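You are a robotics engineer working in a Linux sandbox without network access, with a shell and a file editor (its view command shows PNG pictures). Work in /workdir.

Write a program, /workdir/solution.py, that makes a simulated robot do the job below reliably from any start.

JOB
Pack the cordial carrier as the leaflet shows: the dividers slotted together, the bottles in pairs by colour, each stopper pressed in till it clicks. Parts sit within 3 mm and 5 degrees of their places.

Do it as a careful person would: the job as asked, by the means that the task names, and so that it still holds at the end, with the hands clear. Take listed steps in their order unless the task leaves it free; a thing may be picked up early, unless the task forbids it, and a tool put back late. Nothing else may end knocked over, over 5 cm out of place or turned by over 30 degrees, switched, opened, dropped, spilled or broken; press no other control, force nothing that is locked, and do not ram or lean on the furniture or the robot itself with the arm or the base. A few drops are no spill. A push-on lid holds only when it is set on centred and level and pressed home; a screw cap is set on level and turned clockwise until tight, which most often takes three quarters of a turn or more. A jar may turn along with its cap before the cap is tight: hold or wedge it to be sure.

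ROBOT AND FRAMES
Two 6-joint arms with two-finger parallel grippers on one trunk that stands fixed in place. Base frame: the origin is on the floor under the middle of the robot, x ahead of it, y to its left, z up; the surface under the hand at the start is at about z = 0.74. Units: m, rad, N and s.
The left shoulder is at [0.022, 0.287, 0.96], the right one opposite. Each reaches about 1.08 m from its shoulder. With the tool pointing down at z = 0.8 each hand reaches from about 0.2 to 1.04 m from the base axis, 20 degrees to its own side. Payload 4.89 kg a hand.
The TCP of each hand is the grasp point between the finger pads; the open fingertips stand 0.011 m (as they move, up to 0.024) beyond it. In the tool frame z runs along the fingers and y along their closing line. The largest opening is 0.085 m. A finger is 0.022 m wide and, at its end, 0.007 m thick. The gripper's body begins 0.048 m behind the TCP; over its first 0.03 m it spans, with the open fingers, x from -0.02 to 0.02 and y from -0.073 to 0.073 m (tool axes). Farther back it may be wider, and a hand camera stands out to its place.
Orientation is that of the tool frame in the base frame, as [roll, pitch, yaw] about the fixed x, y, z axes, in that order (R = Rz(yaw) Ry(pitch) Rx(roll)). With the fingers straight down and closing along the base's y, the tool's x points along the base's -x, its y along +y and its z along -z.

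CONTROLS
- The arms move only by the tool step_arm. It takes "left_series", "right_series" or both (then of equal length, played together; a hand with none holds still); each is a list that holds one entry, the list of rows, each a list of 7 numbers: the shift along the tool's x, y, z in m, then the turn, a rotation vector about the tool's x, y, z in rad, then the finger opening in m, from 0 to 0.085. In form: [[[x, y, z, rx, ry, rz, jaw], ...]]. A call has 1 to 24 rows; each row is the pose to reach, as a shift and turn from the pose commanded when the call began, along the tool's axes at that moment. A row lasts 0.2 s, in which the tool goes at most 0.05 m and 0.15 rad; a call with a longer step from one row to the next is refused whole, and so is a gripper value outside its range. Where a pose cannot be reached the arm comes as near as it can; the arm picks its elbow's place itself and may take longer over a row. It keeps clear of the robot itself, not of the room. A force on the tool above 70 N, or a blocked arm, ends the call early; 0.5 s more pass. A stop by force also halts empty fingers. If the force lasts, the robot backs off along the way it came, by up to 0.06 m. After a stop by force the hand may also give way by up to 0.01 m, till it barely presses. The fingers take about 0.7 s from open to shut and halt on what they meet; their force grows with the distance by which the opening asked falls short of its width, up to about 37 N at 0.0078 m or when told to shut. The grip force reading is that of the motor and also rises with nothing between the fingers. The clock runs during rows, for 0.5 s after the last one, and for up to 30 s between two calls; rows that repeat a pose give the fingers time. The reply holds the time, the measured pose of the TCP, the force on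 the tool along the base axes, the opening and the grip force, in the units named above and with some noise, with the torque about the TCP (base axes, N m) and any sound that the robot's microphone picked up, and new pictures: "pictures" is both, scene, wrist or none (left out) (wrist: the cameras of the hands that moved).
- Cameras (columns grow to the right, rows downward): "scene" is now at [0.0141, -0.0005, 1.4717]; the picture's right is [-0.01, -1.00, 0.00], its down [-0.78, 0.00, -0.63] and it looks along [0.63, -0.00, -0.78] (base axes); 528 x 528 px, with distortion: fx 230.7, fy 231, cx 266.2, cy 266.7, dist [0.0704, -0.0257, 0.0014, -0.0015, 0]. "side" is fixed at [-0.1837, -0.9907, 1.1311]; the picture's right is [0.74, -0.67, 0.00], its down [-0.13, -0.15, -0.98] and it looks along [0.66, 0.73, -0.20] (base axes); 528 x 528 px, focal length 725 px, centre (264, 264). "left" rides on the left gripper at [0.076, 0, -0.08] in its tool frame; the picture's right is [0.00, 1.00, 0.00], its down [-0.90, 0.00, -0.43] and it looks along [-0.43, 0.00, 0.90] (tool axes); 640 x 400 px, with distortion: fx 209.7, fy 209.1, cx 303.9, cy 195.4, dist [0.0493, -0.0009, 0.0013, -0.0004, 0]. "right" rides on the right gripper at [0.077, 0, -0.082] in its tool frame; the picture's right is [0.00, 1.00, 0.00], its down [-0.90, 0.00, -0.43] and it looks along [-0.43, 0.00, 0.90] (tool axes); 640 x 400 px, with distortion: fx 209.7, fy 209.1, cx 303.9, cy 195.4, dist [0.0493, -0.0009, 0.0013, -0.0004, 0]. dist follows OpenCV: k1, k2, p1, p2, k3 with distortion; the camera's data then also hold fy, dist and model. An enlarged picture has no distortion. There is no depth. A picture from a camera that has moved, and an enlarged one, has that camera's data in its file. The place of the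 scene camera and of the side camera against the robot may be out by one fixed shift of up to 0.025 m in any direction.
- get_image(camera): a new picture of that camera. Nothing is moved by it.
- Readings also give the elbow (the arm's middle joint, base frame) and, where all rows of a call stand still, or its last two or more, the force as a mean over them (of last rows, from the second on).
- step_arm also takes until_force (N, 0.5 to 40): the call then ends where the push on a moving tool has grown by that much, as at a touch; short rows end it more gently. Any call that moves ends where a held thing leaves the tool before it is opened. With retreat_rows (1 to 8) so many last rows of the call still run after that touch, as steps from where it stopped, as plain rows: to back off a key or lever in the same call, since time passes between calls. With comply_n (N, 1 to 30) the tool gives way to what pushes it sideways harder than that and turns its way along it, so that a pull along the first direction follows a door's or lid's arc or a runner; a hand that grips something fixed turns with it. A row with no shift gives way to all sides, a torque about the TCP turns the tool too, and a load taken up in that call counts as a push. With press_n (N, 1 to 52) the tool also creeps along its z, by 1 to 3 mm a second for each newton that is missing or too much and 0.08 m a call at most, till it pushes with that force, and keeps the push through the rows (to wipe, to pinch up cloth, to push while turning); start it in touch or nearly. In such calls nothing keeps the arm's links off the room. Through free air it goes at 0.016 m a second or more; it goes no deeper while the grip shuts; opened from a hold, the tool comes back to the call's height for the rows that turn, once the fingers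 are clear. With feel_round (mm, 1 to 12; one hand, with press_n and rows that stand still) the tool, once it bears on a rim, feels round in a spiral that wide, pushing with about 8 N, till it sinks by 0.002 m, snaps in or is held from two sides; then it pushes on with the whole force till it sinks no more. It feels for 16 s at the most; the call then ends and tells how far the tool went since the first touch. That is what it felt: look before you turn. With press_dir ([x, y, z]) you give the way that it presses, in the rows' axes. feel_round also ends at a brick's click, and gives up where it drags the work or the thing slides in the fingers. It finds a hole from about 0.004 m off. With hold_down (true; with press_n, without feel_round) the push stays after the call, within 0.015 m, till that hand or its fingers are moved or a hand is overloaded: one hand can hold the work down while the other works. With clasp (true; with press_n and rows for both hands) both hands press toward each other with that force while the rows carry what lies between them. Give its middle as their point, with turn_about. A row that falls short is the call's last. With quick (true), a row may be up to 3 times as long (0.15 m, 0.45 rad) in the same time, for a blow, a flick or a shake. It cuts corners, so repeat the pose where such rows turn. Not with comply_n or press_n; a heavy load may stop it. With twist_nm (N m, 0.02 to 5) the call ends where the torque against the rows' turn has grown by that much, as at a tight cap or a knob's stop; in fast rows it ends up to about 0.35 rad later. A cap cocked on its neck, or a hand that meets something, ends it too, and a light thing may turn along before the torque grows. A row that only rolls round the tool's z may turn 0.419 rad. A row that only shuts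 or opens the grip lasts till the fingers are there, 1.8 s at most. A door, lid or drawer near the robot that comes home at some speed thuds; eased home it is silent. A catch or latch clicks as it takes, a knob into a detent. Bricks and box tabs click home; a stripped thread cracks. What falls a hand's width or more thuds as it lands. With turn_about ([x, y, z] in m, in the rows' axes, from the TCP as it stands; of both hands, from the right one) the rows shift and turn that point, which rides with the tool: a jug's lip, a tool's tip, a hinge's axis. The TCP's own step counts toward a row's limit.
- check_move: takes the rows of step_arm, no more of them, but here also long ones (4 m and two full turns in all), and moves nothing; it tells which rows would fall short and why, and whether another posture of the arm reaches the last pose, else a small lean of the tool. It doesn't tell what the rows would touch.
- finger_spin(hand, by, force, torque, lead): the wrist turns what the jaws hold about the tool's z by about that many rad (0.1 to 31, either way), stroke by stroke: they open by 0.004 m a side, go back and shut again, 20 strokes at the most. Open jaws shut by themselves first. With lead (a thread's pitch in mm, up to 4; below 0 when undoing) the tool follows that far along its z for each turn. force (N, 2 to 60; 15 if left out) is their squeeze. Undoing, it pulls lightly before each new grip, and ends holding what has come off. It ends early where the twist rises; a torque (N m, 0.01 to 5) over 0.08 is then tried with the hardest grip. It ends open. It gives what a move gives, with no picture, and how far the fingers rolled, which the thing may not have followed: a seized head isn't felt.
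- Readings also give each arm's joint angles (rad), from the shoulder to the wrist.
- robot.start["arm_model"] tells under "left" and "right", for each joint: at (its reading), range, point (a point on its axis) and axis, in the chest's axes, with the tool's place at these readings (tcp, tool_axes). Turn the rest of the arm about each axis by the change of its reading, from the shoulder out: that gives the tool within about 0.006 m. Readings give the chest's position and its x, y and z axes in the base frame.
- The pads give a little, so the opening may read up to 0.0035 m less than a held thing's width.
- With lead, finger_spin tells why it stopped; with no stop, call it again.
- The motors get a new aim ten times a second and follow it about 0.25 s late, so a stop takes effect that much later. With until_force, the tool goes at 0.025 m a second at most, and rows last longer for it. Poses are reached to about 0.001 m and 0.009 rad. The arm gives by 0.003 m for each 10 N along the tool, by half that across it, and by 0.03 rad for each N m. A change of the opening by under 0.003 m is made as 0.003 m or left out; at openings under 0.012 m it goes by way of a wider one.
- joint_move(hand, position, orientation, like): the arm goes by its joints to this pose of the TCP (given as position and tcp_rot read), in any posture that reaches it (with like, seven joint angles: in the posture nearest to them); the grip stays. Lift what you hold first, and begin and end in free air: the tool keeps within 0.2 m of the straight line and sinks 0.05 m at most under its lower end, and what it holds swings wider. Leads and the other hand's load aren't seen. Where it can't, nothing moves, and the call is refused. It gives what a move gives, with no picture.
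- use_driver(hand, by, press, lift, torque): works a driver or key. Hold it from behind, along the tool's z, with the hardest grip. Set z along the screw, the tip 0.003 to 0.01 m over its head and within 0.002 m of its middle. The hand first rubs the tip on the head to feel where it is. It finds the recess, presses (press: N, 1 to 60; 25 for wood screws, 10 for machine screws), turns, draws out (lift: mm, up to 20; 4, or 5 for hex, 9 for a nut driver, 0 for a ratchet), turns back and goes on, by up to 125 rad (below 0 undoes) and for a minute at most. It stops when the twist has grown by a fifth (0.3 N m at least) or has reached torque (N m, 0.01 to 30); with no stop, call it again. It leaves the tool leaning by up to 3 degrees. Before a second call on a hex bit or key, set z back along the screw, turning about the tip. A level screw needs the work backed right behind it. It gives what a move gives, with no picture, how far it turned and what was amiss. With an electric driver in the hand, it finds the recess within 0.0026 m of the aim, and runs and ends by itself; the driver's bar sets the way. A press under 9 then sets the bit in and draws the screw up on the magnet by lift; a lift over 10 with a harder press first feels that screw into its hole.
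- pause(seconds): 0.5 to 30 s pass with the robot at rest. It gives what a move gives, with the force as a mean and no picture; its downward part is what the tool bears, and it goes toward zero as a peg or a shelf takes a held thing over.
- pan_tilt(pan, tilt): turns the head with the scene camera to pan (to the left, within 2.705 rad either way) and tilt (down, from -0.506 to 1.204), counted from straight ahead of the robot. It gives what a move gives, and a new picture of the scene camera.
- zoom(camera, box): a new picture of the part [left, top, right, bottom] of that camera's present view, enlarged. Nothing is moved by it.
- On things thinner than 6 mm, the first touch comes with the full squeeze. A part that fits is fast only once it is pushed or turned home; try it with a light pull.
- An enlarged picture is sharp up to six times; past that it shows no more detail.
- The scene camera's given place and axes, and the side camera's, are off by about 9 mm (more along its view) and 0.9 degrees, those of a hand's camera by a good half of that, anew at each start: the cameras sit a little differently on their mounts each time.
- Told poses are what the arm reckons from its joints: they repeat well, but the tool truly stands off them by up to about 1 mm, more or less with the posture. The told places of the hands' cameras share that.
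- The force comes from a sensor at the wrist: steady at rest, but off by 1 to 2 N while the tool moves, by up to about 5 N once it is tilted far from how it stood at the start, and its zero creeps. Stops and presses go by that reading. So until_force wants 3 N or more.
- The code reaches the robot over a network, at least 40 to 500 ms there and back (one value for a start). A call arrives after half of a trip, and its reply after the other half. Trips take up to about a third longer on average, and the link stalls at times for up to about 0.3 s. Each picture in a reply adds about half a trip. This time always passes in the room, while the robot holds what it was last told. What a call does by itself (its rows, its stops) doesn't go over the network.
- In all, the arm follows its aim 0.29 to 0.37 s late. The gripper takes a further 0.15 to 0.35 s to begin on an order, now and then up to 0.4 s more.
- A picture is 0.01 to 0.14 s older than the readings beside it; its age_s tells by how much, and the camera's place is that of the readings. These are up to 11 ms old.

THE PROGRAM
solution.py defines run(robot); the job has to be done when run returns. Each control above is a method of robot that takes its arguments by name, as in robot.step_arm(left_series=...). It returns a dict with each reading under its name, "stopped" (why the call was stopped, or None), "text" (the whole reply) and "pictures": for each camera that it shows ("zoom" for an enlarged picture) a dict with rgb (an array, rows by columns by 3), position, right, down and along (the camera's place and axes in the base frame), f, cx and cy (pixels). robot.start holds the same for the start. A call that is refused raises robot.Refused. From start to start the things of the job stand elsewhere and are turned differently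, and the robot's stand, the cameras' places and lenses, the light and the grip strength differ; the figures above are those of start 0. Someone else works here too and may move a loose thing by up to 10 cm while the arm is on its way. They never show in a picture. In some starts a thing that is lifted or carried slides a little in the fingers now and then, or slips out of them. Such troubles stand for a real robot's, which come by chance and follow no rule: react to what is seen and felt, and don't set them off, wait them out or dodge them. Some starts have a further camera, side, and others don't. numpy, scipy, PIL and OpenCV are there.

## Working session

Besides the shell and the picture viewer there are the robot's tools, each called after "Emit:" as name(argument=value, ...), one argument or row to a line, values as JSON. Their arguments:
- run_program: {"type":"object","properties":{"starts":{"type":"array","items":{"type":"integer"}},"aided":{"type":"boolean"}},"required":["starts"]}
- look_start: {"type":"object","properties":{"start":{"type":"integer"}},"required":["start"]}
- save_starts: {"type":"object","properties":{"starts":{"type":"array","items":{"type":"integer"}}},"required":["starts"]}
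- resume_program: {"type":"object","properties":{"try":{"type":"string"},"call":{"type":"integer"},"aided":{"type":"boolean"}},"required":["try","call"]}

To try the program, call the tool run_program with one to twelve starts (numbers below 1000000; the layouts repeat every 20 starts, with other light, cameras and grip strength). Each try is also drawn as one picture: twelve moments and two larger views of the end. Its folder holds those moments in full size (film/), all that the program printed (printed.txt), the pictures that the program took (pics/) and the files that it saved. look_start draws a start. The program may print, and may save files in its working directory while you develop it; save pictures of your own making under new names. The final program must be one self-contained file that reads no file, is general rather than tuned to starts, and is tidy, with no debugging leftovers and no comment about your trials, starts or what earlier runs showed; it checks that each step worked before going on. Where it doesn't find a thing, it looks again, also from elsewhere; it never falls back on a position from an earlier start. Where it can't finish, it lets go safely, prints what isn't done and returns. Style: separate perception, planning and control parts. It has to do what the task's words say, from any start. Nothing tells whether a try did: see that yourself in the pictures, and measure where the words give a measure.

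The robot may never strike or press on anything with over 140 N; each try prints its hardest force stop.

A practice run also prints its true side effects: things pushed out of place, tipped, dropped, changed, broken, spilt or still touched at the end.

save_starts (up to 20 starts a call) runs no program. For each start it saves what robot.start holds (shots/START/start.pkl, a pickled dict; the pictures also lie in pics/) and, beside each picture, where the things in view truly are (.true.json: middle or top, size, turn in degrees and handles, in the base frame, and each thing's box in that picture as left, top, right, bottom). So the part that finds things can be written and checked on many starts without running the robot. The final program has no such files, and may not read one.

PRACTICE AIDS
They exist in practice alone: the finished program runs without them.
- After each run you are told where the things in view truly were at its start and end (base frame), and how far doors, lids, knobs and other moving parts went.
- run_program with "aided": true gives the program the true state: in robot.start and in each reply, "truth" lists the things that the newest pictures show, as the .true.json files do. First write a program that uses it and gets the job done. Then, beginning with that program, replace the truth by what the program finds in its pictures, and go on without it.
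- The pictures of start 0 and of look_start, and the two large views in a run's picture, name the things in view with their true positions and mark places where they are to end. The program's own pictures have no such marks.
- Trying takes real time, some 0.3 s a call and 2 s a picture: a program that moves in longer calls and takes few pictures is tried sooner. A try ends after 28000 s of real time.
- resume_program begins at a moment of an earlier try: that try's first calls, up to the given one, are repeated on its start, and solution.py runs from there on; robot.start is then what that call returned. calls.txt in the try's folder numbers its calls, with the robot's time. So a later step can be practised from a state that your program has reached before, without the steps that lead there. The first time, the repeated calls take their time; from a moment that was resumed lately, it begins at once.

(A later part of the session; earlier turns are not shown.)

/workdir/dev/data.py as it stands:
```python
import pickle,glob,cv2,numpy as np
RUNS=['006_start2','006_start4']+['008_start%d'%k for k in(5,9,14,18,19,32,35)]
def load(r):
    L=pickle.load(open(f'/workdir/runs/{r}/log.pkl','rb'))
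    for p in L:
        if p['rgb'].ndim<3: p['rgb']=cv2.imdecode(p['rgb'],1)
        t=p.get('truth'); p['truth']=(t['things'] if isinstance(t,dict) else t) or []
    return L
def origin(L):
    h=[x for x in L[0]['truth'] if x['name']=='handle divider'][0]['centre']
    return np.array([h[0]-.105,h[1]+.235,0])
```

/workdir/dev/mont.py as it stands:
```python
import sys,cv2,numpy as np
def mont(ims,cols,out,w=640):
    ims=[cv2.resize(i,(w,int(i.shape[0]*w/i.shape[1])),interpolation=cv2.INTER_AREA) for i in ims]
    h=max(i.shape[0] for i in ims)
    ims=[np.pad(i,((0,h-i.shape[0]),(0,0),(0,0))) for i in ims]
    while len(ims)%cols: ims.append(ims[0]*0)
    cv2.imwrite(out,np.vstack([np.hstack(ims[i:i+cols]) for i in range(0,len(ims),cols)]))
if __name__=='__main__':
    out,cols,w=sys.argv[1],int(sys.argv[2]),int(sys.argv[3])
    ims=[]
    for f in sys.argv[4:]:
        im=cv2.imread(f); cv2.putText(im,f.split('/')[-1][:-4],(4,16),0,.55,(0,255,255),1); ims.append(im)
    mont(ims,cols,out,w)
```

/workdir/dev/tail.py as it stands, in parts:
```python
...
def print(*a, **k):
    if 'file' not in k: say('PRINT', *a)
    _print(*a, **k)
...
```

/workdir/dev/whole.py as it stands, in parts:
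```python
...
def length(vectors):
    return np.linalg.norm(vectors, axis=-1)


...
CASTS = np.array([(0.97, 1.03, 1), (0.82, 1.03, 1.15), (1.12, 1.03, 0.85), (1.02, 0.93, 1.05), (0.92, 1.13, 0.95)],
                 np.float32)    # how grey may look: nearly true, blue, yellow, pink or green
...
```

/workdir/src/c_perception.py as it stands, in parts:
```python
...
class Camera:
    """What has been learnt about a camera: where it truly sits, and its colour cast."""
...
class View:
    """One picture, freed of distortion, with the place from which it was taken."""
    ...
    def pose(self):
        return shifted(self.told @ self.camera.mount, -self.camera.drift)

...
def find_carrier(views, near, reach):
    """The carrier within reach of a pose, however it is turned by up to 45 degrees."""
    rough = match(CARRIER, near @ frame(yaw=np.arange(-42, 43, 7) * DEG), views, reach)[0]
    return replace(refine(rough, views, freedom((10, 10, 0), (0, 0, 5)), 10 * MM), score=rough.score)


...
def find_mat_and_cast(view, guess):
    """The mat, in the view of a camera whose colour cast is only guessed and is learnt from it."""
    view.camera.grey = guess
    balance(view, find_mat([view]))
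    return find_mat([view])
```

```bash
cd /workdir && cat src/f_job.py
```

```text
# ----------------------------------------------------------------------- job

SIDES = {"right": -1, "left": 1}
ATTEMPTS = 9            # transfers and fresh looks allowed for one seat
TOUCH = 7               # force in newtons that counts as meeting something
PRESSES = (32, 40)      # forces in newtons with which a stopper is pressed, till it clicks
HOME = 6 * MM           # a thing that stops within this height of its place has gone in
OFF_CENTRE = 2 * MM     # a bottle that stands this far from the middle of its cell is set right
LOOKOUTS = (((-20, 170), (-70, 400)), ((-160, 260), (40, 450)),     # pairs of places, from the mat's middle,
            ((40, 100), (-170, 480)), ((-300, 100), (-300, 380)))   # over which one side is looked at
SEARCH = ((0, 0), (0, 1), (0, -1), (1, 0), (-1, 0), (0, 2), (0, -2), (2, 0), (-2, 0))


class Crew:
    """The head and both arms, of which one works while the other is parked."""

    def __init__(self, robot, world):
        self.link, self.world = Link(robot), world
        self.head = Head(self.link)
        self.arms = {side: Arm(self.link, side) for side in SIDES}
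        self.unparked = set(SIDES)

    def use(self, side):
        self.park(self.unparked - {side})
        self.unparked.add(side)
        return self.arms[side]

    def park(self, sides=SIDES):
        for side in sorted(self.unparked & set(sides)):
            self.travel(self.arms[side], frame((0.4, 0.56 * SIDES[side], 1.08)))
            self.unparked.remove(side)

    def route(self, arm, goal):
        return plan_route(arm.linkage, arm.pose, goal, arm.balls, self.world.solids())

    def travel(self, arm, goal, legs=3):
        """Takes a hand up, across and down to a pose, or only the first legs of that way."""
        route = self.route(arm, goal)
        if route is None:
            raise Setback(f"there is no clear way for the {arm.name} hand")
        if arm.load and arm.load.kind is STOPPER:       # it would bounce and roll off the table
            route = kept_low(arm.linkage, arm.pose, goal, route, arm.balls, self.world.solids())
        for leg in route[:legs]:
            arm.follow(leg[::-2][::-1])

    def face(self, arm, target, distance, ray=(0.18, 0, -1), yaw=0.0, pitch=0.0):
        """Takes a hand's camera to where it sees a target along about a ray. Tells whether it could."""
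        ray = transform(frame(yaw=yaw, pitch=pitch), ray)
        balls = arm.balls if arm.load else hand_balls(WIDE_OPEN)
        for goal in plan_views(arm.linkage, target, distance, ray, yaw, pitch):
            if room(arm.linkage, goal[None], balls, self.world.solids())[0] > 0.02 and self.route(arm, goal):
                self.travel(arm, goal)
                arm.grip(0 if arm.load else WIDE_OPEN)
                return True
        return False

    def head_view(self, target=None, radius=0.0):
        hands = [solid for arm in self.arms.values() for solid in (*arm.fingers, (HAND_BODY, arm.pose))]
        return self.head.look(hands, target, radius)


class Scout:
    """Finds the things and keeps what is known of them up to date."""

    def __init__(self, crew, world):
        self.crew, self.world = crew, world

    def find_workplace(self):
        """Finds the mat and the carrier from the head, turning it if need be."""
        self.crew.park()
        for turn in (None, (0.0, 0.75), (0.4, 0.75), (-0.4, 0.75), (0.0, 1.0)):
            if turn:
                self.crew.head.turn(*turn)
            view = self.crew.head_view()
            for cast in CASTS:
                mat = find_mat_and_cast(view, cast)
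                carrier = find_carrier([self.crew.head_view(mat.middle, 0.35)], mat.pose, 0.15)
                if mat.score > 0.3 and carrier.score > 0.5:
                    self.world.mat, self.world.carrier = mat, carrier
                    return
        raise Setback("the carrier is nowhere to be seen")

    def calibrate(self, side, first):
        """Learns how a hand's camera sits by looking at the carrier from many sides."""
        crew, world, sign = self.crew, self.world, SIDES[side]
        arm, top = crew.use(side), transform(world.carrier.pose, (0, 0, CARRIER.height))
        crew.face(arm, top, 0.35)
        wide = [arm.view()]
        pads = arm.pose, arm.width, arm.look((), transform(arm.pose, (0, 0, 5 * MM)), 0.04)
        balance(wide[0], world.mat)
        carrier = find_carrier(wide, world.carrier.pose, 0.12)
        if first:
            world.mat, world.carrier = find_mat(wide), carrier
        top, close = transform(carrier.pose, (0, 0, CARRIER.height)), []
        for yaw, pitch in ((0, -20), (-60, 0), (0, 20), (80, 0), (140, 0)):
            if crew.face(arm, top, 0.25, yaw=yaw * sign * DEG, pitch=pitch * DEG):
                close.append(arm.view(top, 0.125))
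        wide += self.overlook(side, LOOKOUTS[0])
        carrier = seat_camera(carrier, close + wide, *pads)
        if carrier.score < 0.7:
            raise Setback(f"the {side} camera does not show the carrier clearly")
        drift = carrier.middle - world.carrier.middle
        if first:
            world.mat = refine(world.mat.at_height(carrier.pose[2, 3]), wide, freedom((20, 20, 0), (0, 0, 3)), 20 * MM)
        elif length(drift) < 5 * MM:
            arm.camera.drift, carrier = drift, world.carrier
        world.carrier = carrier
        return wide[1:]

    def calibrate_head(self):
        """Learns how the head's camera sits from the carrier, whose place the hands have measured."""
        self.crew.park()
        carrier, camera = self.world.carrier, self.crew.head.camera
        view = self.crew.head_view(carrier.middle, 0.15)
        camera.drift = camera.drift + match(CARRIER, [carrier.pose], [view], 0.08)[0].middle - carrier.middle
        for reach in (10 * MM, 3 * MM):
            refine(carrier, [view], FIXED, reach, mount_free=freedom(15, 1.5))

    def overlook(self, side, lookout):
        """Views of one side of the table from over each place of a lookout."""
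        arm, views = self.crew.use(side), []
        for x, y in lookout:
            target = transform(self.world.mat.pose, np.array([x, y * SIDES[side], 0]) * MM)
            self.crew.face(arm, target, 0.37)
            views.append(arm.view(target, 0.21 if lookout is LOOKOUTS[0] else 0.25))
        return views

    def survey(self, side, views):
        """Looks for the missing things in views of one side of the table."""
        world = self.world
        centre = transform(world.mat.pose, (-0.09, 0.3 * SIDES[side], 0))
        for kinds in (BOTTLES, (HANDLE, SHORT), (STOPPER,)):
            guesses = {kind: search(kind, views, world, centre, 0.34) for kind in kinds if kind in world.missing()}
            while batch := [guesses[kind].pop(0) for kind in guesses for _ in guesses[kind][:world.missing()[kind]]]:
                world.loose += distinct(self.examine(side, batch), world.things())
        world.clutter[side] = find_clutter(views, world, centre, (0.34, 0.45)) or world.clutter.get(side, [])

    def take_stock(self, sides, lookouts=LOOKOUTS):
        """Looks over the table from place after place till every thing is accounted for."""
        for lookout, side in itertools.product(lookouts, sides):
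            if lookout is LOOKOUTS[0]:
                self.world.forget(side)
            if self.world.missing():
                self.survey(side, self.overlook(side, lookout))
            if not self.world.missing():
                return

    def examine(self, side, guesses):
        """Looks closely at each guess from two places, and returns the things that are really there."""
        crew, world, found = self.crew, self.world, []
        guesses = sorted(guesses, key=lambda guess: guess.middle[0])
        while guesses:
            group = [guess for guess in guesses if length(guess.middle - guesses[0].middle) < 0.16]
            guesses = [guess for guess in guesses if guess not in group]
            arm, views = crew.use(side), []
            for ray in ((0.02, 0.2, -1), (0.36, -0.2, -1)):
                if crew.face(arm, np.mean([guess.middle for guess in group], 0), 0.29, ray):
                    views.append([arm.view(guess.middle, 1.5 * guess.kind.radius) for guess in group])
            for guess, pair in zip(group, zip(*views)):
                found.append(recognise(guess.kind, guess.middle, world.levels(guess.middle), pair,
                                       0.5 * guess.kind.radius, world.screens(guess)))
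        return [world.settled(thing) for thing in found if thing.score > thing.kind.clear]

    def confirm(self, arm, thing, without=None):
        """The exact pose of a resting thing before the hand; None if it is not where it was thought."""
        view = arm.view(thing.middle, 1.25 * thing.kind.radius)
        seen = find_again(thing, [view], self.world.screens(thing, without))
        return seen if seen.score > 0.35 and fill(seen, [view]) > 0.4 else None

    def check_load(self, arm):
        """Measures how the held thing sits between the fingers; a short divider is turned to the head for that."""
        if arm.load.kind is SHORT:
            self.crew.travel(arm, plan_showing(arm.linkage, arm.pose, arm.balls, self.world.solids()))
        held = arm.held
        views = [arm.view(held.middle, 1.3 * held.kind.radius)]
        if held.kind is not STOPPER:
            views.append(self.crew.head_view(held.middle, 1.3 * held.kind.radius))
        seen = find_in_hand(held, arm.pose, arm.load_seen_at, views, self.world.screens(held))
        if seen.score > 0.3:
            pose = inverse(arm.pose) @ seen.pose
            arm.carry(held.kind, pose if held.kind.round else steadied(arm.load.pose, pose))

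    def check_carrier(self, arm):
        """Measures the carrier again, and looks round for it if it has been moved. Tells whether it is seen."""
        world, carrier = self.world, self.world.carrier
        hiding = [solid for seat in world.packed for solid in world.thing_in(seat).solids] + arm.load_solids
        for lost in (False, True):
            if lost:
                carrier = find_carrier([arm.view(), self.crew.head_view(carrier.middle, 0.25)], carrier.pose, 0.13)
            for look in (arm.view, self.crew.head_view):
                view = look(transform(carrier.pose, (0, 0, CARRIER.height)), 0.125)
                seen = refine(carrier, [view], freedom((3, 3, 0), (0, 0, 1.5)), 4 * MM, hiding)
                if seen.score > 0.6:
                    world.carrier = seen
                    return True
        return False

    def check_seat(self, arm, seat):
        """Measures where a seat is: by the carrier, or for a stopper by the mouth of its bottle."""
        if not (self.check_mouth(arm, seat.under) if seat.under else False):
            if not self.check_carrier(arm) or (seat.under and not self.check_mouth(arm, seat.under)):
                raise Setback("its place is not to be seen")

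    def check_mouth(self, arm, seat):
        """Measures where the mouth of the bottle in a seat is. Tells whether it is seen."""
        bottle = self.world.thing_in(seat)
        view = arm.view(transform(bottle.pose, (0, 0, bottle.kind.height - 12 * MM)), 0.032)
        seen = find_again(bottle, [view], self.world.screens(bottle) + arm.load_solids)
        if seen.score > 0.35:
            self.world.packed[seat] = inverse(self.world.carrier.pose) @ seen.pose
        return seen.score > 0.35


class Packer:
    """Works through the leaflet."""

    def __init__(self, robot):
        self.world = World()
        self.crew = Crew(robot, self.world)
        self.scout = Scout(self.crew, self.world)
        self.plan = None        # the transfer under way

    def prepare(self):
        self.scout.find_workplace()
        for index, side in enumerate(SIDES):
            self.scout.survey(side, self.scout.calibrate(side, first=not index))
            if not index:
                self.scout.calibrate_head()
        self.scout.take_stock(SIDES, LOOKOUTS[1:])

    def fill(self, seat):
        """Gets the right thing into a seat, starting afresh after each setback. Tells whether it did."""
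        link, upset = self.crew.link, False
        for _ in range(ATTEMPTS):
            try:
                if upset:
                    self.recover(seat)
                    upset = False
                if seat not in self.world.packed:
                    link.clicks = 0
                    self.transfer(seat)
                if seat in self.world.packed:
                    if seat.kind is STOPPER and not link.clicks:
                        self.press(seat)
                    return True
            except Setback as setback:
                print(f"{seat.name}: {setback}")
                upset = True
        return False

    def recover(self, seat):
        side = self.world.side_of(self.plan.thing) if self.plan else min(self.crew.unparked, default="left")
        self.let_go()
        if seat not in self.world.packed:
            self.scout.take_stock((side, *(SIDES.keys() - {side})))

    def transfer(self, seat):
        """Brings a thing to a seat, or one step nearer to it."""
        linkages = {side: arm.linkage for side, arm in self.crew.arms.items()}
        plan = self.plan = plan_step(linkages, self.world, seat)
        if plan is None:
            raise Setback(f"no {seat.kind.name} that could be taken is in sight")
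        arm = self.crew.use(plan.side)
        self.pick(arm, plan)
        if plan.seat:
            self.insert(arm, plan)
            if seat.kind in BOTTLES:
                self.centre(arm, plan)
        else:
            self.set_down(arm, plan.goal, plan.opening)
            self.world.loose += self.scout.examine(plan.side, [Thing(plan.thing.kind, plan.goal)])

    def pick(self, arm, plan):
        """Takes a thing and lifts it free."""
        world, thing = self.world, Thing(plan.thing.kind, plan.start)
        arm.grip(min(arm.opening, plan.opening))
        self.crew.travel(arm, backed_off(thing.pose @ plan.grasp.pose))
        arm.grip(plan.opening)
        world.loose.remove(plan.thing)
        for _ in range(3):
            expected, thing = thing, self.scout.confirm(arm, thing)
            if thing is None:
                raise Setback(f"the {expected.kind.name} is no longer where it was")
            hand = thing.pose @ plan.grasp.pose
            arm.settle(backed_off(hand))
            if length(thing.middle - expected.middle) < 3 * MM:
                break
        plan.start = thing.pose
        self.close_on(arm, hand, plan)
        miss = inverse(arm.pose) @ hand
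        arm.carry(thing.kind, frame(miss[:3, 3] * (1, 0, 1), pitch=angles(miss)[1]) @ inverse(plan.grasp.pose))
        arm.follow([raised(arm.pose, lift_height(thing, world.solids()))], 10 * MM)

    def close_on(self, arm, hand, plan):
        """Feels its way down to a pose and shuts the fingers on the thing there."""
        if not arm.reach(hand, TOUCH):
            self.world.snags.append(hand)
            self.open_and_leave(arm, plan.opening)
            raise Setback(f"the fingers did not get round the {plan.thing.kind.name}")
        arm.grip(0)
        if abs(arm.width - plan.grasp.width) > plan.grasp.doubt:
            self.open_and_leave(arm, plan.opening)
            raise Setback(f"the fingers did not shut on the {plan.thing.kind.name} as they should")

    def insert(self, arm, plan):
        """Carries the held thing to its seat and lowers it in."""
        world, seat = self.world, plan.seat
        turn = inverse(world.place_of(seat)) @ plan.goal

        def hand_at(shift):
            return shifted(world.place_of(seat) @ turn, shift) @ inverse(arm.load.pose)

        self.crew.travel(arm, hand_at(hover_shift(seat)), legs=2)
        self.scout.check_carrier(arm)
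        if seat.kind is not SHORT:
            self.scout.check_load(arm)
            self.crew.travel(arm, hand_at(hover_shift(seat)))
        for offset in SEARCH:
            self.scout.check_load(arm)
            if seat.kind is SHORT:
                self.crew.travel(arm, hand_at(hover_shift(seat)))
            if seat.kind is STOPPER and plan.grasp.slide(arm.load) > HOME:
                raise Setback("it has slid too far in the fingers")
            self.scout.check_seat(arm, seat)
            aside = plan.goal[:3, :2] @ (np.array(offset) * seat.kind.play)
            if self.lower(arm, hand_at(aside), seat.depth):
                world.packed[seat] = inverse(world.carrier.pose) @ world.place_of(seat) @ turn
                self.stand_and_leave(arm, plan.opening)
                return
            arm.follow([raised(arm.pose, hand_at(hover_shift(seat))[2, 3] - arm.pose[2, 3])], 10 * MM)
        raise Setback("it does not go in")

    def lower(self, arm, hand, depth):
        """Lowers the held thing till it bears on something. Tells whether the hand got down to its pose."""
        arm.settle(raised(hand, depth + 14 * MM))
        touched = arm.feel(raised(arm.pose, -depth - 30 * MM), TOUCH)
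        return touched and arm.pose[2, 3] - hand[2, 3] < HOME

    def centre(self, arm, plan):
        """Checks how a bottle stands in its cell, and takes it again while it is off the middle."""
        world, seat = self.world, plan.seat
        for _ in range(4):
            if not self.scout.check_mouth(arm, seat):
                return
            standing = world.thing_in(seat).pose
            shift = (world.place_of(seat) - standing)[:3, 3] * (1, 1, 0)
            if length(shift) < OFF_CENTRE:
                return
            hand = standing @ plan.grasp.pose
            arm.settle(backed_off(hand))
            self.close_on(arm, hand, plan)
            arm.settle(raised(hand, 6 * MM))
            arm.settle(shifted(raised(hand, 6 * MM), shift))
            arm.feel(raised(arm.pose, -20 * MM), TOUCH)
            self.stand_and_leave(arm, plan.opening)

    def stand_and_leave(self, arm, opening):
        """Lets go of a thing that has touched down, once it stands firmly and will not rock."""
        arm.play(arm.steps_to([raised(arm.pose, -2 * MM)] * 2))
        self.open_and_leave(arm, opening)

    def open_and_leave(self, arm, opening):
        arm.release(opening)
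        arm.follow([backed_off(arm.pose)], 10 * MM)

    def set_down(self, arm, pose, opening):
        """Puts the held thing down at a pose."""
        for _ in range(2):
            self.crew.travel(arm, shifted(pose, hover_shift(None)) @ inverse(arm.load.pose))
            self.scout.check_load(arm)
        hand = pose @ inverse(arm.load.pose)
        arm.settle(raised(hand, 14 * MM))
        arm.feel(raised(hand, -1 * MM if arm.load.kind is STOPPER else -8 * MM), 4, 1 * MM)
        self.open_and_leave(arm, opening)

    def press(self, seat):
        """Presses a stopper that stands in its bottle till it clicks."""
        crew, world = self.crew, self.world
        arm, stopper = crew.use(min(crew.unparked, default="right")), world.thing_in(seat)
        seen = self.scout.confirm(arm, stopper, without=seat) or stopper
        top = transform(seen.pose, (0, 0, STOPPER.height))
        hand = plan_press(arm.linkage, arm.pose, top, world.solids(without=seat))
        if hand is None:
            raise Setback("there is no room to press it")
        arm.grip(0)
        crew.travel(arm, raised(hand, 20 * MM))
        arm.settle(raised(hand, 12 * MM))
        if not arm.feel(raised(arm.pose, -18 * MM), TOUCH, 2 * MM):
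            arm.follow([raised(hand, 30 * MM)])
            del world.packed[seat]
            raise Setback("it is not in its bottle")
        for force in PRESSES:
            if not crew.link.clicks:
                arm.feel(raised(arm.pose, -32 * MM), force, 1.5 * MM)
        arm.follow([raised(hand, 30 * MM)], 10 * MM)
        if not crew.link.clicks:
            raise Setback("it has not clicked")

    def let_go(self):
        """Puts back whatever is still held."""
        for arm in self.crew.arms.values():
            if arm.load:
                pose = plan_return(arm.linkage, arm.pose, arm.balls, arm.load, self.world, self.plan.start)
                if pose is None:
                    raise Setback(f"there is no place to put the {arm.load.kind.name} down")
                self.set_down(arm, pose, self.plan.opening)

    def pack(self):
        undone = list(self.world.seats)
        try:
            self.prepare()
            for step in self.world.steps:
                for seat in step:
                    if self.fill(seat):
                        undone.remove(seat)
                    else:
                        self.let_go()
                if any(seat in undone for seat in step):
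                    break
        except Setback as setback:
            print(f"Giving up: {setback}")
        try:
            self.crew.park()
        except Setback as setback:
            print(f"The hands are not parked: {setback}")
        print("Not done: " + ", ".join(seat.name for seat in undone) if undone else "The carrier is packed.")


def run(robot):
    Packer(robot).pack()
```

```bash
cd /workdir && cat src/e_control.py; cat dev/build.sh; cat dev/ed.py
```

```text
# ------------------------------------------------------------------- control

WIDE_OPEN = 85 * MM
CREEP = 2.5 * MM        # length of a row while feeling for something
NOTCH = np.r_[[1 * MM] * 3, [0.5 * DEG] * 3]    # the least step that the arm makes


class Setback(Exception):
    """A step did not go as planned."""


class Link:
    """The line to the robot; it keeps the newest readings and counts the clicks heard."""

    def __init__(self, robot):
        self.robot, self.readings, self.clicks = robot, robot.start, 0

    def command(self, tool, **arguments):
        try:
            reply = getattr(self.robot, tool)(**arguments)
        except self.robot.Refused as refusal:
            raise Setback(f"{tool} was refused: {refusal}") from refusal
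        self.readings = {**self.readings, **reply}
        self.clicks += any(line.startswith("heard") and ("snap" in line or "click" in line)
                           for line in reply["text"].splitlines())
        return reply


class Eye:
    """One of the robot's cameras."""

    def __init__(self, link, name):
        self.link, self.name, self.camera = link, name, Camera()
        self.picture = link.readings["pictures"][name]

    def told_place(self):
        return told_pose(self.picture)

    def look(self, screens, target=None, radius=0.0):
        """A new view of all that the camera sees, or an enlarged one of a ball around a target."""
        if target is None:
            self.picture = self.link.command("get_image", camera=self.name)["pictures"][self.name]
            return View(self.picture, self.camera, screens)
        local = transform(inverse(self.told_place() @ self.camera.mount), target + self.camera.drift)
        scale, size = self.picture["f"] / max(local[2], 0.01), np.array(self.picture["rgb"].shape[1::-1])
        half = size * np.clip(scale * radius / size.min(), 1 / 12, 1 / 2)
        middle = np.clip(local[:2] * scale + (self.picture["cx"], self.picture["cy"]), half, size - half)
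        frame_box = [int(round(edge)) for edge in np.r_[middle - half, middle + half]]
        reply = self.link.command("zoom", camera=self.name, box=frame_box)
        return View(reply["pictures"]["zoom"], self.camera, screens)


class Head(Eye):
    def __init__(self, link):
        super().__init__(link, "scene")
        self.camera.grain = 0.8 * MM

    def turn(self, pan, down):
        self.picture = self.link.command("pan_tilt", pan=pan, tilt=down)["pictures"][self.name]


class Arm(Eye):
    """One arm, with its gripper and its camera."""

    def __init__(self, link, side):
        super().__init__(link, side)
        chest = frame(link.readings["chest position"])
        chest[:3, :3] = np.transpose(link.readings["chest axes"])
        self.linkage = Linkage(link.readings["arm_model"][side], chest)
        self.bracket = inverse(self.pose) @ told_pose(self.picture)
        self.opening = WIDE_OPEN
        self.load = None        # the thing between the fingers, with its pose in the hand's frame
        self.load_seen_at = None    # where the hand was when that pose was last measured

    @property
    def pose(self):
        position, turn = (self.link.readings[f"{self.name}_{key}"] for key in ("position", "tcp_rot"))
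        return frame(position - self.camera.drift, *turn[::-1]) @ TOOL_FROM_HAND

    @property
    def width(self):
        return max(self.link.readings[f"{self.name}_width"], 0.0)

    @property
    def force(self):
        return np.array(self.link.readings[f"{self.name}_contact_force"])

    @property
    def held(self):
        return Thing(self.load.kind, self.pose @ self.load.pose)

    @property
    def load_solids(self):
        return self.held.solids if self.load else []

    @property
    def balls(self):
        balls = hand_balls(self.width)
        return np.r_[balls, load_balls(self.load.kind, self.load.pose)] if self.load else balls

    @property
    def fingers(self):
        return [(solid, self.pose) for solid in finger_solids(self.width)]

    def told_place(self):
        return shifted(self.pose, self.camera.drift) @ self.bracket

    def view(self, target=None, radius=0.0):
        return self.look(self.fingers, target, radius)

    def steps_to(self, poses):
        """The shift and turn, in the tool's axes, from where the hand is to each pose."""
        steps = TOOL_FROM_HAND @ inverse(self.pose) @ np.array(poses) @ TOOL_FROM_HAND
        return np.c_[steps[:, :3, 3], Rotation.from_matrix(steps[:, :3, :3]).as_rotvec()]

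    def play(self, steps, force=None):
        """Runs one call's rows, with a force only till the hand meets that much. Tells whether it did."""
        rows = np.c_[steps, np.full(len(steps), self.opening)].tolist()
        guard = {"until_force": force} if force else {}
        stopped = self.link.command("step_arm", **{f"{self.name}_series": [rows]}, **guard)["stopped"] or ""
        if "left the tool" in stopped:
            self.link.command("pause", seconds=1)
        if self.load and self.width < 2 * MM:
            name = self.load.kind.name
            self.release(20 * MM)
            raise Setback(f"the {name} slipped out of the fingers")
        if stopped and not force:
            raise Setback(f"the {self.name} hand was stopped: {stopped}")
        return bool(stopped)

    def follow(self, poses, stride=0.04, force=None):
        """Moves through the poses and checks that the hand arrives, unless it meets the given force."""
        path = spaced(self.pose, poses, stride)
        for first in range(0, len(path), 22):
            part = path[first:first + 22]
            if self.play(self.steps_to(part + part[-1:]), force):
                return True
            if not force and (abs(self.steps_to(part[-1:])) > 5 * NOTCH).any():
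                raise Setback(f"the {self.name} hand fell short of its aim")
        return False

    def settle(self, goal):
        """Moves straight to a pose close by, as exactly as the arm can."""
        if (abs(self.steps_to([goal])) > 4 * NOTCH).any():
            self.follow([goal], 0.015)
        for _ in range(3):
            step = np.round(self.steps_to([goal]) / NOTCH) * NOTCH
            if step.any():
                self.play(np.r_[step, step])

    def feel(self, goal, force, stride=CREEP):
        """Creeps toward a pose till it meets a force or is held up. Tells whether it met anything."""
        if self.follow([goal], stride, force):
            return True
        lag = self.steps_to([goal])
        if (abs(lag) < 3 * NOTCH).all():
            return False
        self.play(-np.r_[lag, lag])     # takes the motors' aim back to where the hand was held up
        return True

    def reach(self, goal, force):
        """Feels its way to a pose. Tells whether the hand got there and bears on nothing."""
        at_rest = self.force
        if self.feel(goal, force) or length(self.pose[:3, 3] - goal[:3, 3]) > 3 * MM:
            return False
        self.settle(goal)
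        return length(self.force - at_rest) < 0.7 * force

    def grip(self, opening):
        if opening != self.opening:
            self.opening = opening
            self.play(np.zeros((2, 6)))

    def carry(self, kind, pose):
        self.load, self.load_seen_at = Thing(kind, pose), self.pose

    def release(self, opening):
        self.load = None
        self.grip(opening)


def spaced(start, poses, stride):
    """Poses that lead from the start through the given ones, each no more than a row from the last."""
    path = []
    for pose in poses:
        gap = inverse(start) @ pose
        shift, turn = gap[:3, 3], Rotation.from_matrix(gap[:3, :3]).as_rotvec()
        count = int(max(length(shift) / stride, length(turn) / 0.13)) + 1
        path += [start @ twist(shift * share, turn * share) for share in np.arange(1, count + 1) / count]
        start = pose
    return path
#!/bin/bash
cd /workdir; python - "$@" <<'P'
import sys,glob
s='\n'.join(open(f).read() for f in sorted(glob.glob('src/*.py')))
if 'final' not in sys.argv: s+=open('dev/tail.py').read()
if len(sys.argv)>2: s+='\nREPLAY=(%r,%d)\n'%('/workdir/runs/'+sys.argv[1]+'/log.pkl',int(sys.argv[2]))
open('solution.py','w').write(s)
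P
def sub(p,*pairs):
    p='/workdir/src/'+[f for f in __import__('os').listdir('/workdir/src') if f.startswith(p)][0]; s=open(p).read()
    for a,b in pairs:
        assert a in s,a
        s=s.replace(a,b)
    open(p,'w').write(s)
def cut(p,a,b,new):
    p='/workdir/src/'+[f for f in __import__('os').listdir('/workdir/src') if f.startswith(p)][0]; s=open(p).read()
    i=s.index(a); j=s.index(b,i) if b else len(s)
    open(p,'w').write(s[:i]+new+s[j:])
```

```bash
cd /workdir/dev && cat > cast4.py <<'E'
from lib import *
import pickle
D=pickle.load(open('cast.pkl','rb')); k=int(sys.argv[1]); rng=np.random.default_rng(k)
def unpack(p,g): return {**p,'rgb':(cv2.imdecode(p['rgb'],1)*g).clip(0,255).astype(np.uint8)}
N=Counter()
for d in D[k::2]:
    for g in (np.ones(3),*np.exp(rng.normal(size=(3,3))*.13)):
        v=View(unpack(d['pics']['scene'],g),Camera())
        for i,c in enumerate(CASTS):
            m=find_mat_and_cast(v,c); e=length((m.pose[:2,3]-d['o'][:2])*1000); car=find_carrier([v],m.pose,.15)
            ce=length((car.pose[:2,3]-d['o'][:2])*1000)
            if m.score>.3 and car.score>.5:
                if e>=40 or ce>30: print(d['s'],g.round(2),i,'mat err %.0f score %.2f car err %.0f score %.2f'%(e,m.score,ce,car.score),v.camera.grey.round(2),flush=True)
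                break
        else: i='none'; print(d['s'],g,'none')
        N[i]+=1
print(N)
E
(OMP_NUM_THREADS=1 timeout 560 python cast4.py 0 > c40.txt 2>&1 &  OMP_NUM_THREADS=1 timeout 560 python cast4.py 1 > c41.txt 2>&1; wait); cat c40.txt c41.txt
```

```text
182 [1. 1. 1.] 0 mat err 20 score 0.52 car err 33 score 0.85 [1.   1.05 0.95]
182 [1.02 0.98 1.09] 0 mat err 20 score 0.52 car err 33 score 0.85 [0.99 1.01 1.  ]
182 [1.01 0.93 1.05] 0 mat err 20 score 0.52 car err 33 score 0.84 [1.02 0.99 1.  ]
182 [1.18 1.13 0.91] 1 mat err 20 score 0.50 car err 32 score 0.87 [1.09 1.06 0.75]
142 [1. 1. 1.] 0 mat err 29 score 0.54 car err 52 score 0.88 [0.95 1.04 1.01]
142 [0.85 0.92 1.01] 0 mat err 29 score 0.54 car err 52 score 0.88 [0.87 1.03 1.1 ]
142 [0.74 0.97 0.85] 0 mat err 29 score 0.53 car err 53 score 0.91 [0.88 1.15 0.97]
142 [0.91 0.93 0.96] 0 mat err 29 score 0.54 car err 52 score 0.87 [0.92 1.04 1.04]
114 [1. 1. 1.] 1 mat err 51 score 0.50 car err 20 score 0.66 [0.78 1.05 1.18]
114 [0.89 0.94 1.03] 1 mat err 51 score 0.50 car err 20 score 0.69 [0.73 1.04 1.27]
114 [0.88 0.97 0.98] 1 mat err 51 score 0.51 car err 20 score 0.65 [0.72 1.08 1.23]
114 [1.07 1.03 1.05] 1 mat err 51 score 0.50 car err 20 score 0.66 [0.8  1.03 1.18]
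78 [1. 1. 1.] 0 mat err 16 score 0.55 car err 45 score 0.91 [1.   1.05 0.95]
78 [0.85 1.05 1.06] 0 mat err 39 score 0.54 car err 46 score 0.86 [0.93 1.09 0.98]
78 [1.09 0.86 0.92] 0 mat err 16 score 0.55 car err 45 score 0.91 [1.14 0.94 0.91]
78 [0.94 0.86 1.25] 0 mat err 16 score 0.55 car err 45 score 0.91 [0.93 0.89 1.17]
74 [1.23 1.19 1.09] 0 mat err 38 score 0.42 car err 30 score 0.72 [1.   1.05 0.95]
69 [1. 1. 1.] 0 mat err 49 score 0.48 car err 19 score 0.83 [0.99 1.04 0.97]
69 [1.14 0.92 1.27] 0 mat err 49 score 0.47 car err 20 score 0.84 [1.02 0.87 1.1 ]
69 [0.84 0.92 1.13] 0 mat err 49 score 0.48 car err 20 score 0.83 [0.87 1.   1.14]
69 [1.01 1.3  1.02] 0 mat err 49 score 0.41 car err 20 score 0.89 [0.96 1.2  0.86]
65 [1. 1. 1.] 0 mat err 14 score 0.57 car err 40 score 0.92 [0.94 1.03 1.03]
65 [0.92 0.95 0.87] 0 mat err 14 score 0.57 car err 40 score 0.92 [0.95 1.08 0.98]
65 [0.85 1.09 1.08] 0 mat err 15 score 0.62 car err 41 score 0.89 [0.86 1.09 1.06]
65 [1.18 0.91 1.25] 0 mat err 15 score 0.53 car err 41 score 0.86 [1.11 0.82 1.06]
57 [1. 1. 1.] 0 mat err 15 score 0.56 car err 36 score 0.87 [0.97 1.04 0.99]
57 [1.1  1.12 1.16] 0 mat err 15 score 0.56 car err 36 score 0.87 [0.95 1.03 1.02]
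57 [1.11 1.12 1.01] 0 mat err 15 score 0.56 car err 36 score 0.87 [1.   1.07 0.93]
57 [0.83 0.98 0.9 ] 0 mat err 15 score 0.56 car err 37 score 0.87 [0.89 1.12 0.99]
55 [1. 1. 1.] 0 mat err 14 score 0.50 car err 46 score 0.83 [1.   1.05 0.96]
55 [0.83 1.03 0.93] 0 mat err 12 score 0.44 car err 48 score 0.86 [0.96 1.13 0.92]
55 [0.87 0.87 1.04] 0 mat err 14 score 0.50 car err 46 score 0.83 [0.94 0.99 1.07]
55 [1.05 1.19 1.  ] 0 mat err 12 score 0.43 car err 47 score 0.86 [1.04 1.11 0.85]
44 [1. 1. 1.] 0 mat err 39 score 0.59 car err 57 score 0.89 [0.93 1.03 1.04]
44 [1.04 0.95 0.78] 0 mat err 38 score 0.59 car err 57 score 0.89 [1.06 1.07 0.88]
44 [0.99 0.9  1.15] 0 mat err 39 score 0.59 car err 57 score 0.89 [0.91 0.92 1.18]
44 [0.96 1.01 0.9 ] 0 mat err 38 score 0.59 car err 57 score 0.89 [0.94 1.09 0.97]
47 [1. 1. 1.] 0 mat err 4 score 0.58 car err 33 score 0.87 [0.97 1.03 1.01]
47 [0.93 0.97 1.27] 1 mat err 4 score 0.58 car err 34 score 0.86 [0.85 0.94 1.21]
47 [0.99 1.01 0.82] 0 mat err 4 score 0.58 car err 33 score 0.87 [1.02 1.1  0.88]
47 [1.24 1.13 1.15] 0 mat err 4 score 0.58 car err 33 score 0.86 [1.02 0.99 0.99]
42 [1. 1. 1.] 0 mat err 39 score 0.46 car err 34 score 0.89 [1.05 1.03 0.91]
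42 [0.97 0.87 1.08] 0 mat err 39 score 0.45 car err 34 score 0.89 [1.05 0.93 1.01]
42 [0.97 0.94 1.07] 0 mat err 39 score 0.46 car err 34 score 0.89 [1.03 0.98 0.98]
34 [1.02 1.35 0.9 ] 2 mat err 45 score 0.38 car err 31 score 0.89 [1.01 1.26 0.74]
25 [1. 1. 1.] 0 mat err 18 score 0.58 car err 31 score 0.88 [0.97 1.02 1.01]
25 [1.19 1.14 0.98] 0 mat err 19 score 0.57 car err 31 score 0.86 [1.05 1.05 0.9 ]
25 [0.94 0.88 0.91] 0 mat err 19 score 0.58 car err 31 score 0.85 [1.   0.98 1.01]
25 [0.83 1.17 1.23] 0 mat err 19 score 0.63 car err 32 score 0.88 [0.8  1.09 1.12]
21 [1. 1. 1.] 0 mat err 35 score 0.55 car err 52 score 0.89 [0.93 1.03 1.04]
21 [0.94 1.26 1.03] 2 mat err 33 score 0.45 car err 52 score 0.85 [0.87 1.16 0.93]
21 [0.95 1.39 0.96] 1 mat err 35 score 0.54 car err 52 score 0.89 [0.81 1.28 0.88]
21 [0.85 1.03 0.99] 0 mat err 30 score 0.37 car err 53 score 0.82 [0.92 1.08 1.01]
7 [1. 1. 1.] 0 mat err 28 score 0.58 car err 33 score 0.85 [0.88 1.08 1.04]
7 [1.15 0.89 1.11] 0 mat err 28 score 0.58 car err 33 score 0.84 [0.97 0.92 1.1 ]
7 [1.12 0.92 1.02] 0 mat err 28 score 0.58 car err 33 score 0.84 [0.97 0.98 1.05]
7 [0.9  1.36 0.91] 0 mat err 28 score 0.58 car err 33 score 0.92 [0.82 1.33 0.86]
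17 [1. 1. 1.] 0 mat err 49 score 0.56 car err 22 score 0.82 [0.99 1.06 0.95]
17 [1.43 1.14 0.9 ] 1 mat err 49 score 0.57 car err 22 score 0.85 [1.2  0.99 0.68]
17 [0.84 0.88 1.  ] 0 mat err 50 score 0.56 car err 22 score 0.82 [0.92 1.04 1.05]
17 [1.   0.91 0.85] 0 mat err 49 score 0.56 car err 22 score 0.82 [1.08 1.05 0.87]
15 [1. 1. 1.] 0 mat err 11 score 0.50 car err 43 score 0.90 [0.96 1.01 1.04]
15 [1.2  1.06 0.95] 0 mat err 11 score 0.48 car err 43 score 0.89 [1.08 1.   0.92]
15 [0.97 0.93 0.68] 0 mat err 11 score 0.50 car err 43 score 0.90 [1.08 1.09 0.82]
15 [1.02 0.87 0.88] 0 mat err 11 score 0.50 car err 43 score 0.90 [1.06 0.95 0.99]
3 [1. 1. 1.] 0 mat err 35 score 0.55 car err 59 score 0.88 [0.97 1.06 0.98]
3 [1.04 0.85 1.11] 0 mat err 35 score 0.55 car err 59 score 0.88 [1.   0.9  1.09]
3 [1.17 1.09 1.08] 0 mat err 35 score 0.54 car err 59 score 0.88 [1.02 1.03 0.95]
3 [0.61 1.03 1.  ] 0 mat err 28 score 0.53 car err 60 score 0.87 [0.74 1.21 1.07]
13 [1. 1. 1.] 0 mat err 32 score 0.57 car err 37 score 0.85 [0.95 1.04 1.01]
13 [0.98 0.92 1.01] 0 mat err 32 score 0.58 car err 37 score 0.86 [0.97 0.99 1.04]
13 [1.06 0.97 0.94] 0 mat err 33 score 0.57 car err 37 score 0.85 [1.02 1.02 0.96]
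13 [1.17 0.87 1.14] 0 mat err 33 score 0.57 car err 37 score 0.85 [1.06 0.85 1.08]
11 [0.97 1.05 0.96] 0 mat err 40 score 0.49 car err 14 score 0.73 [0.9  1.11 1.  ]
Counter({0: 126, 1: 15, 3: 6, 2: 5})
115 [1. 1. 1.] 0 mat err 9 score 0.58 car err 40 score 0.91 [0.95 1.04 1.02]
115 [0.9  0.97 1.  ] 0 mat err 9 score 0.58 car err 40 score 0.91 [0.89 1.04 1.07]
115 [0.96 1.18 1.14] 0 mat err 9 score 0.54 car err 41 score 0.91 [0.91 1.09 1.  ]
115 [0.7  0.78 0.98] 1 mat err 9 score 0.58 car err 40 score 0.92 [0.81 0.99 1.21]
79 [1. 1. 1.] 0 mat err 26 score 0.54 car err 34 score 0.70 [0.96 1.04 1.  ]
79 [1.01 1.   0.94] 0 mat err 26 score 0.54 car err 35 score 0.71 [0.99 1.06 0.95]
79 [1.08 1.12 1.04] 0 mat err 26 score 0.54 car err 34 score 0.70 [0.96 1.08 0.96]
79 [0.9  1.1  0.94] 0 mat err 26 score 0.57 car err 37 score 0.88 [0.97 1.13 0.9 ]
58 [1. 1. 1.] 0 mat err 13 score 0.61 car err 33 score 0.92 [0.91 1.03 1.07]
58 [1.26 0.99 0.91] 0 mat err 9 score 0.61 car err 33 score 0.92 [1.09 0.97 0.94]
58 [1.02 0.98 1.12] 0 mat err 13 score 0.61 car err 33 score 0.92 [0.89 0.96 1.15]
58 [1.   1.   0.91] 0 mat err 13 score 0.61 car err 33 score 0.92 [0.94 1.06 1.  ]
41 [1. 1. 1.] 0 mat err 8 score 0.48 car err 43 score 0.78 [0.99 1.02 0.98]
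41 [1.07 1.02 0.89] 0 mat err 15 score 0.48 car err 43 score 0.80 [1.07 1.05 0.88]
41 [1.45 1.12 0.86] 2 mat err 35 score 0.37 car err 42 score 0.79 [1.27 1.01 0.75]
41 [0.9  1.01 0.82] 0 mat err 7 score 0.48 car err 42 score 0.78 [0.98 1.14 0.88]
52 [0.81 1.16 1.02] 0 mat err 9 score 0.56 car err 30 score 0.87 [0.84 1.17 0.99]
28 [1. 1. 1.] 0 mat err 11 score 0.57 car err 33 score 0.89 [0.97 1.03 1.  ]
28 [0.94 0.97 0.96] 0 mat err 11 score 0.57 car err 33 score 0.89 [0.96 1.05 1.  ]
28 [1.01 0.96 1.1 ] 0 mat err 11 score 0.57 car err 33 score 0.89 [0.95 0.97 1.08]
28 [0.96 0.98 0.92] 0 mat err 11 score 0.57 car err 33 score 0.89 [0.98 1.06 0.97]
24 [1. 1. 1.] 0 mat err 16 score 0.62 car err 41 score 0.90 [0.94 1.04 1.03]
24 [0.93 0.85 1.07] 0 mat err 16 score 0.62 car err 41 score 0.90 [0.92 0.93 1.15]
24 [0.86 0.91 1.05] 0 mat err 16 score 0.62 car err 41 score 0.90 [0.86 1.   1.15]
24 [1.05 0.95 0.77] 0 mat err 22 score 0.62 car err 41 score 0.92 [1.08 1.07 0.86]
9 [1. 1. 1.] 0 mat err 32 score 0.51 car err 52 score 0.91 [0.99 1.03 0.97]
9 [0.81 1.27 0.92] 0 mat err 32 score 0.48 car err 53 score 0.89 [0.88 1.27 0.86]
9 [0.82 1.08 0.95] 0 mat err 32 score 0.48 car err 52 score 0.90 [0.89 1.18 0.93]
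9 [1.04 0.96 0.99] 0 mat err 32 score 0.51 car err 52 score 0.90 [1.04 0.99 0.97]
6 [1. 1. 1.] 0 mat err 38 score 0.56 car err 54 score 0.92 [1.   1.06 0.94]
6 [1.03 0.91 1.09] 0 mat err 29 score 0.55 car err 54 score 0.91 [1.02 0.95 1.02]
6 [0.94 0.89 1.01] 0 mat err 38 score 0.56 car err 54 score 0.92 [0.99 1.   1.  ]
6 [1.06 0.97 0.89] 0 mat err 28 score 0.56 car err 54 score 0.91 [1.09 1.05 0.86]
2 [1. 1. 1.] 0 mat err 42 score 0.55 car err 35 score 0.86 [1.03 1.03 0.94]
2 [1.08 0.8  0.87] 0 mat err 42 score 0.55 car err 35 score 0.87 [1.22 0.89 0.87]
2 [1.01 0.84 1.  ] 0 mat err 42 score 0.55 car err 35 score 0.89 [1.14 0.9  0.97]
2 [0.99 1.12 0.89] 2 mat err 42 score 0.54 car err 35 score 0.92 [1.08 1.12 0.81]
16 [1. 1. 1.] 0 mat err 41 score 0.50 car err 32 score 0.89 [0.91 1.04 1.06]
16 [0.92 1.04 0.73] 0 mat err 41 score 0.46 car err 32 score 0.90 [0.97 1.2  0.82]
16 [1.5  0.91 0.91] 0 mat err 41 score 0.44 car err 32 score 0.90 [1.29 0.86 0.83]
16 [1.12 0.99 0.79] 0 mat err 41 score 0.50 car err 32 score 0.89 [1.05 1.08 0.87]
1 [1. 1. 1.] 0 mat err 9 score 0.55 car err 34 score 0.80 [0.99 1.06 0.95]
1 [1.21 1.   1.04] 0 mat err 9 score 0.54 car err 34 score 0.80 [1.1  0.98 0.91]
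1 [1.13 0.96 1.21] 0 mat err 9 score 0.55 car err 34 score 0.79 [1.02 0.93 1.04]
1 [0.92 0.9  0.95] 0 mat err 9 score 0.55 car err 34 score 0.80 [0.98 1.03 0.98]
18 [1. 1. 1.] 0 mat err 30 score 0.59 car err 50 score 0.92 [0.94 1.03 1.03]
18 [0.99 0.83 1.  ] 0 mat err 31 score 0.59 car err 49 score 0.91 [0.99 0.91 1.1 ]
18 [0.81 1.2  0.99] 0 mat err 27 score 0.54 car err 50 score 0.90 [0.83 1.21 0.97]
18 [0.92 0.89 0.95] 0 mat err 30 score 0.59 car err 50 score 0.92 [0.94 0.99 1.07]
0 [1. 1. 1.] 0 mat err 18 score 0.56 car err 41 score 0.87 [0.97 1.03 1.  ]
0 [0.97 0.87 0.89] 0 mat err 18 score 0.56 car err 41 score 0.87 [1.04 0.99 0.97]
0 [0.98 0.93 1.13] 0 mat err 18 score 0.56 car err 41 score 0.87 [0.94 0.95 1.11]
0 [1.16 1.   1.06] 0 mat err 18 score 0.56 car err 41 score 0.87 [1.05 0.96 0.98]
Counter({0: 136, 2: 8, 1: 2, 3: 2})
```

```bash
cd /workdir && bash dev/build.sh && python -c "import ast;ast.parse(open('solution.py').read())" && cat dev/tail.py | head -60 && ls runs | tail -5
```

```text
# ======================= development tail (recording) =======================
import pickle as _pk, time as _time, traceback as _tb, functools as _ft, os as _os
_LOG = []; _T = [None]; _F = [None]; _NOW = [0.0]
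def say(*a):
    if _F[0] is None: _F[0] = open('log.txt', 'w')
    print('%d %.0f' % (len(_LOG), _NOW[0]), *a, file=_F[0], flush=True)
def _pack(r):
    r = dict(r)
    if r.get('pictures'): r['pictures'] = {k: {**p, 'rgb': cv2.imencode('.png', np.ascontiguousarray(p['rgb']))[1]} for k, p in r['pictures'].items()}
    return r
def _unpack(r):
    r = dict(r)
    if r.get('pictures'): r['pictures'] = {k: {**p, 'rgb': cv2.imdecode(p['rgb'], 1)} for k, p in r['pictures'].items()}
    return r
class _End(BaseException): pass
class _Proxy:
    def __init__(s, robot, old=None, upto=None):
        s.r = robot; s.old = old; s.upto = upto
        s.Refused = robot.Refused if robot else type('Refused', (Exception,), {})
        s.start = _unpack(old[0][2]) if old else robot.start
        _LOG.append(('start', {}, _pack(s.start))); s.note(s.start)
    def note(s, r):
        t = r.get('truth'); t = t['things'] if isinstance(t, dict) else t
        if t: _T[0] = t
        _NOW[0] = r.get('time', _NOW[0])
    def __getattr__(s, name):
        def call(**kw):
            n = len(_LOG)
            if s.old and n <= (s.upto or len(s.old) - 1):
                if s.old[n][0] != name: say('DIVERGED', name, s.old[n][0]); raise _End
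                r = _unpack(s.old[n][2])
            elif s.r is None: raise _End
            else: r = getattr(s.r, name)(**kw)
            _LOG.append((name, kw, _pack(r))); s.note(r)
            ex = [x[:130] for x in r['text'].split('\n') if x.startswith('heard')]
            st = r.get('stopped')
            if ex or (st and 'as much as was asked' not in st): say('EVENT', ex, st and st[:130])
            return r
        return call
_KN = {'short': SHORT, 'handle': HANDLE, 'elder': ELDERFLOWER, 'rose': ROSEHIP, 'sloe': SLOE, 'cork': STOPPER, 'bottle carrier': CARRIER}
def _r(v, n=1): return str(np.round(np.asarray(v, float), n).tolist()).replace(' ', '')
def _err(t):
    c = transform(t.pose, [0, 0, t.kind.height / 2])
    X = [x for x in _T[0] or [] if any(x['name'].startswith(k) and v is t.kind for k, v in _KN.items())]
    s = '%s %.2f %s t%.0f' % (t.kind.name[:6], t.score, _r(c * 1000), tilt(t.pose) / DEG)
    if X:
        x = min(X, key=lambda x: length(np.array(x['centre']) - c)); s += ' ERR%s T%s' % (_r((c - x['centre']) * 1000), x.get('tilt'))
    return s
def _wrap(owner, name, after):
    f = getattr(owner, name) if owner else globals()[name]
    @_ft.wraps(f)
    def g(*a, **k):
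        t0 = _time.process_time(); r = f(*a, **k); m = after(r, *a, **k); dt = _time.process_time() - t0
        if m: say(name, m, '(%.0fs)' % dt if dt > 3 else '')
        return r
    setattr(owner, name, g) if owner else globals().__setitem__(name, g)
_ang = lambda p: _r(angles(p) / DEG, 0)
_wrap(None, 'find_mat', lambda r, *a: '%.2f %s %s' % (r.score, _r(r.pose[:3, 3] * 1000), _ang(r.pose)))
028_start118
028_start122
028_start142
028_start162
028_start182
```

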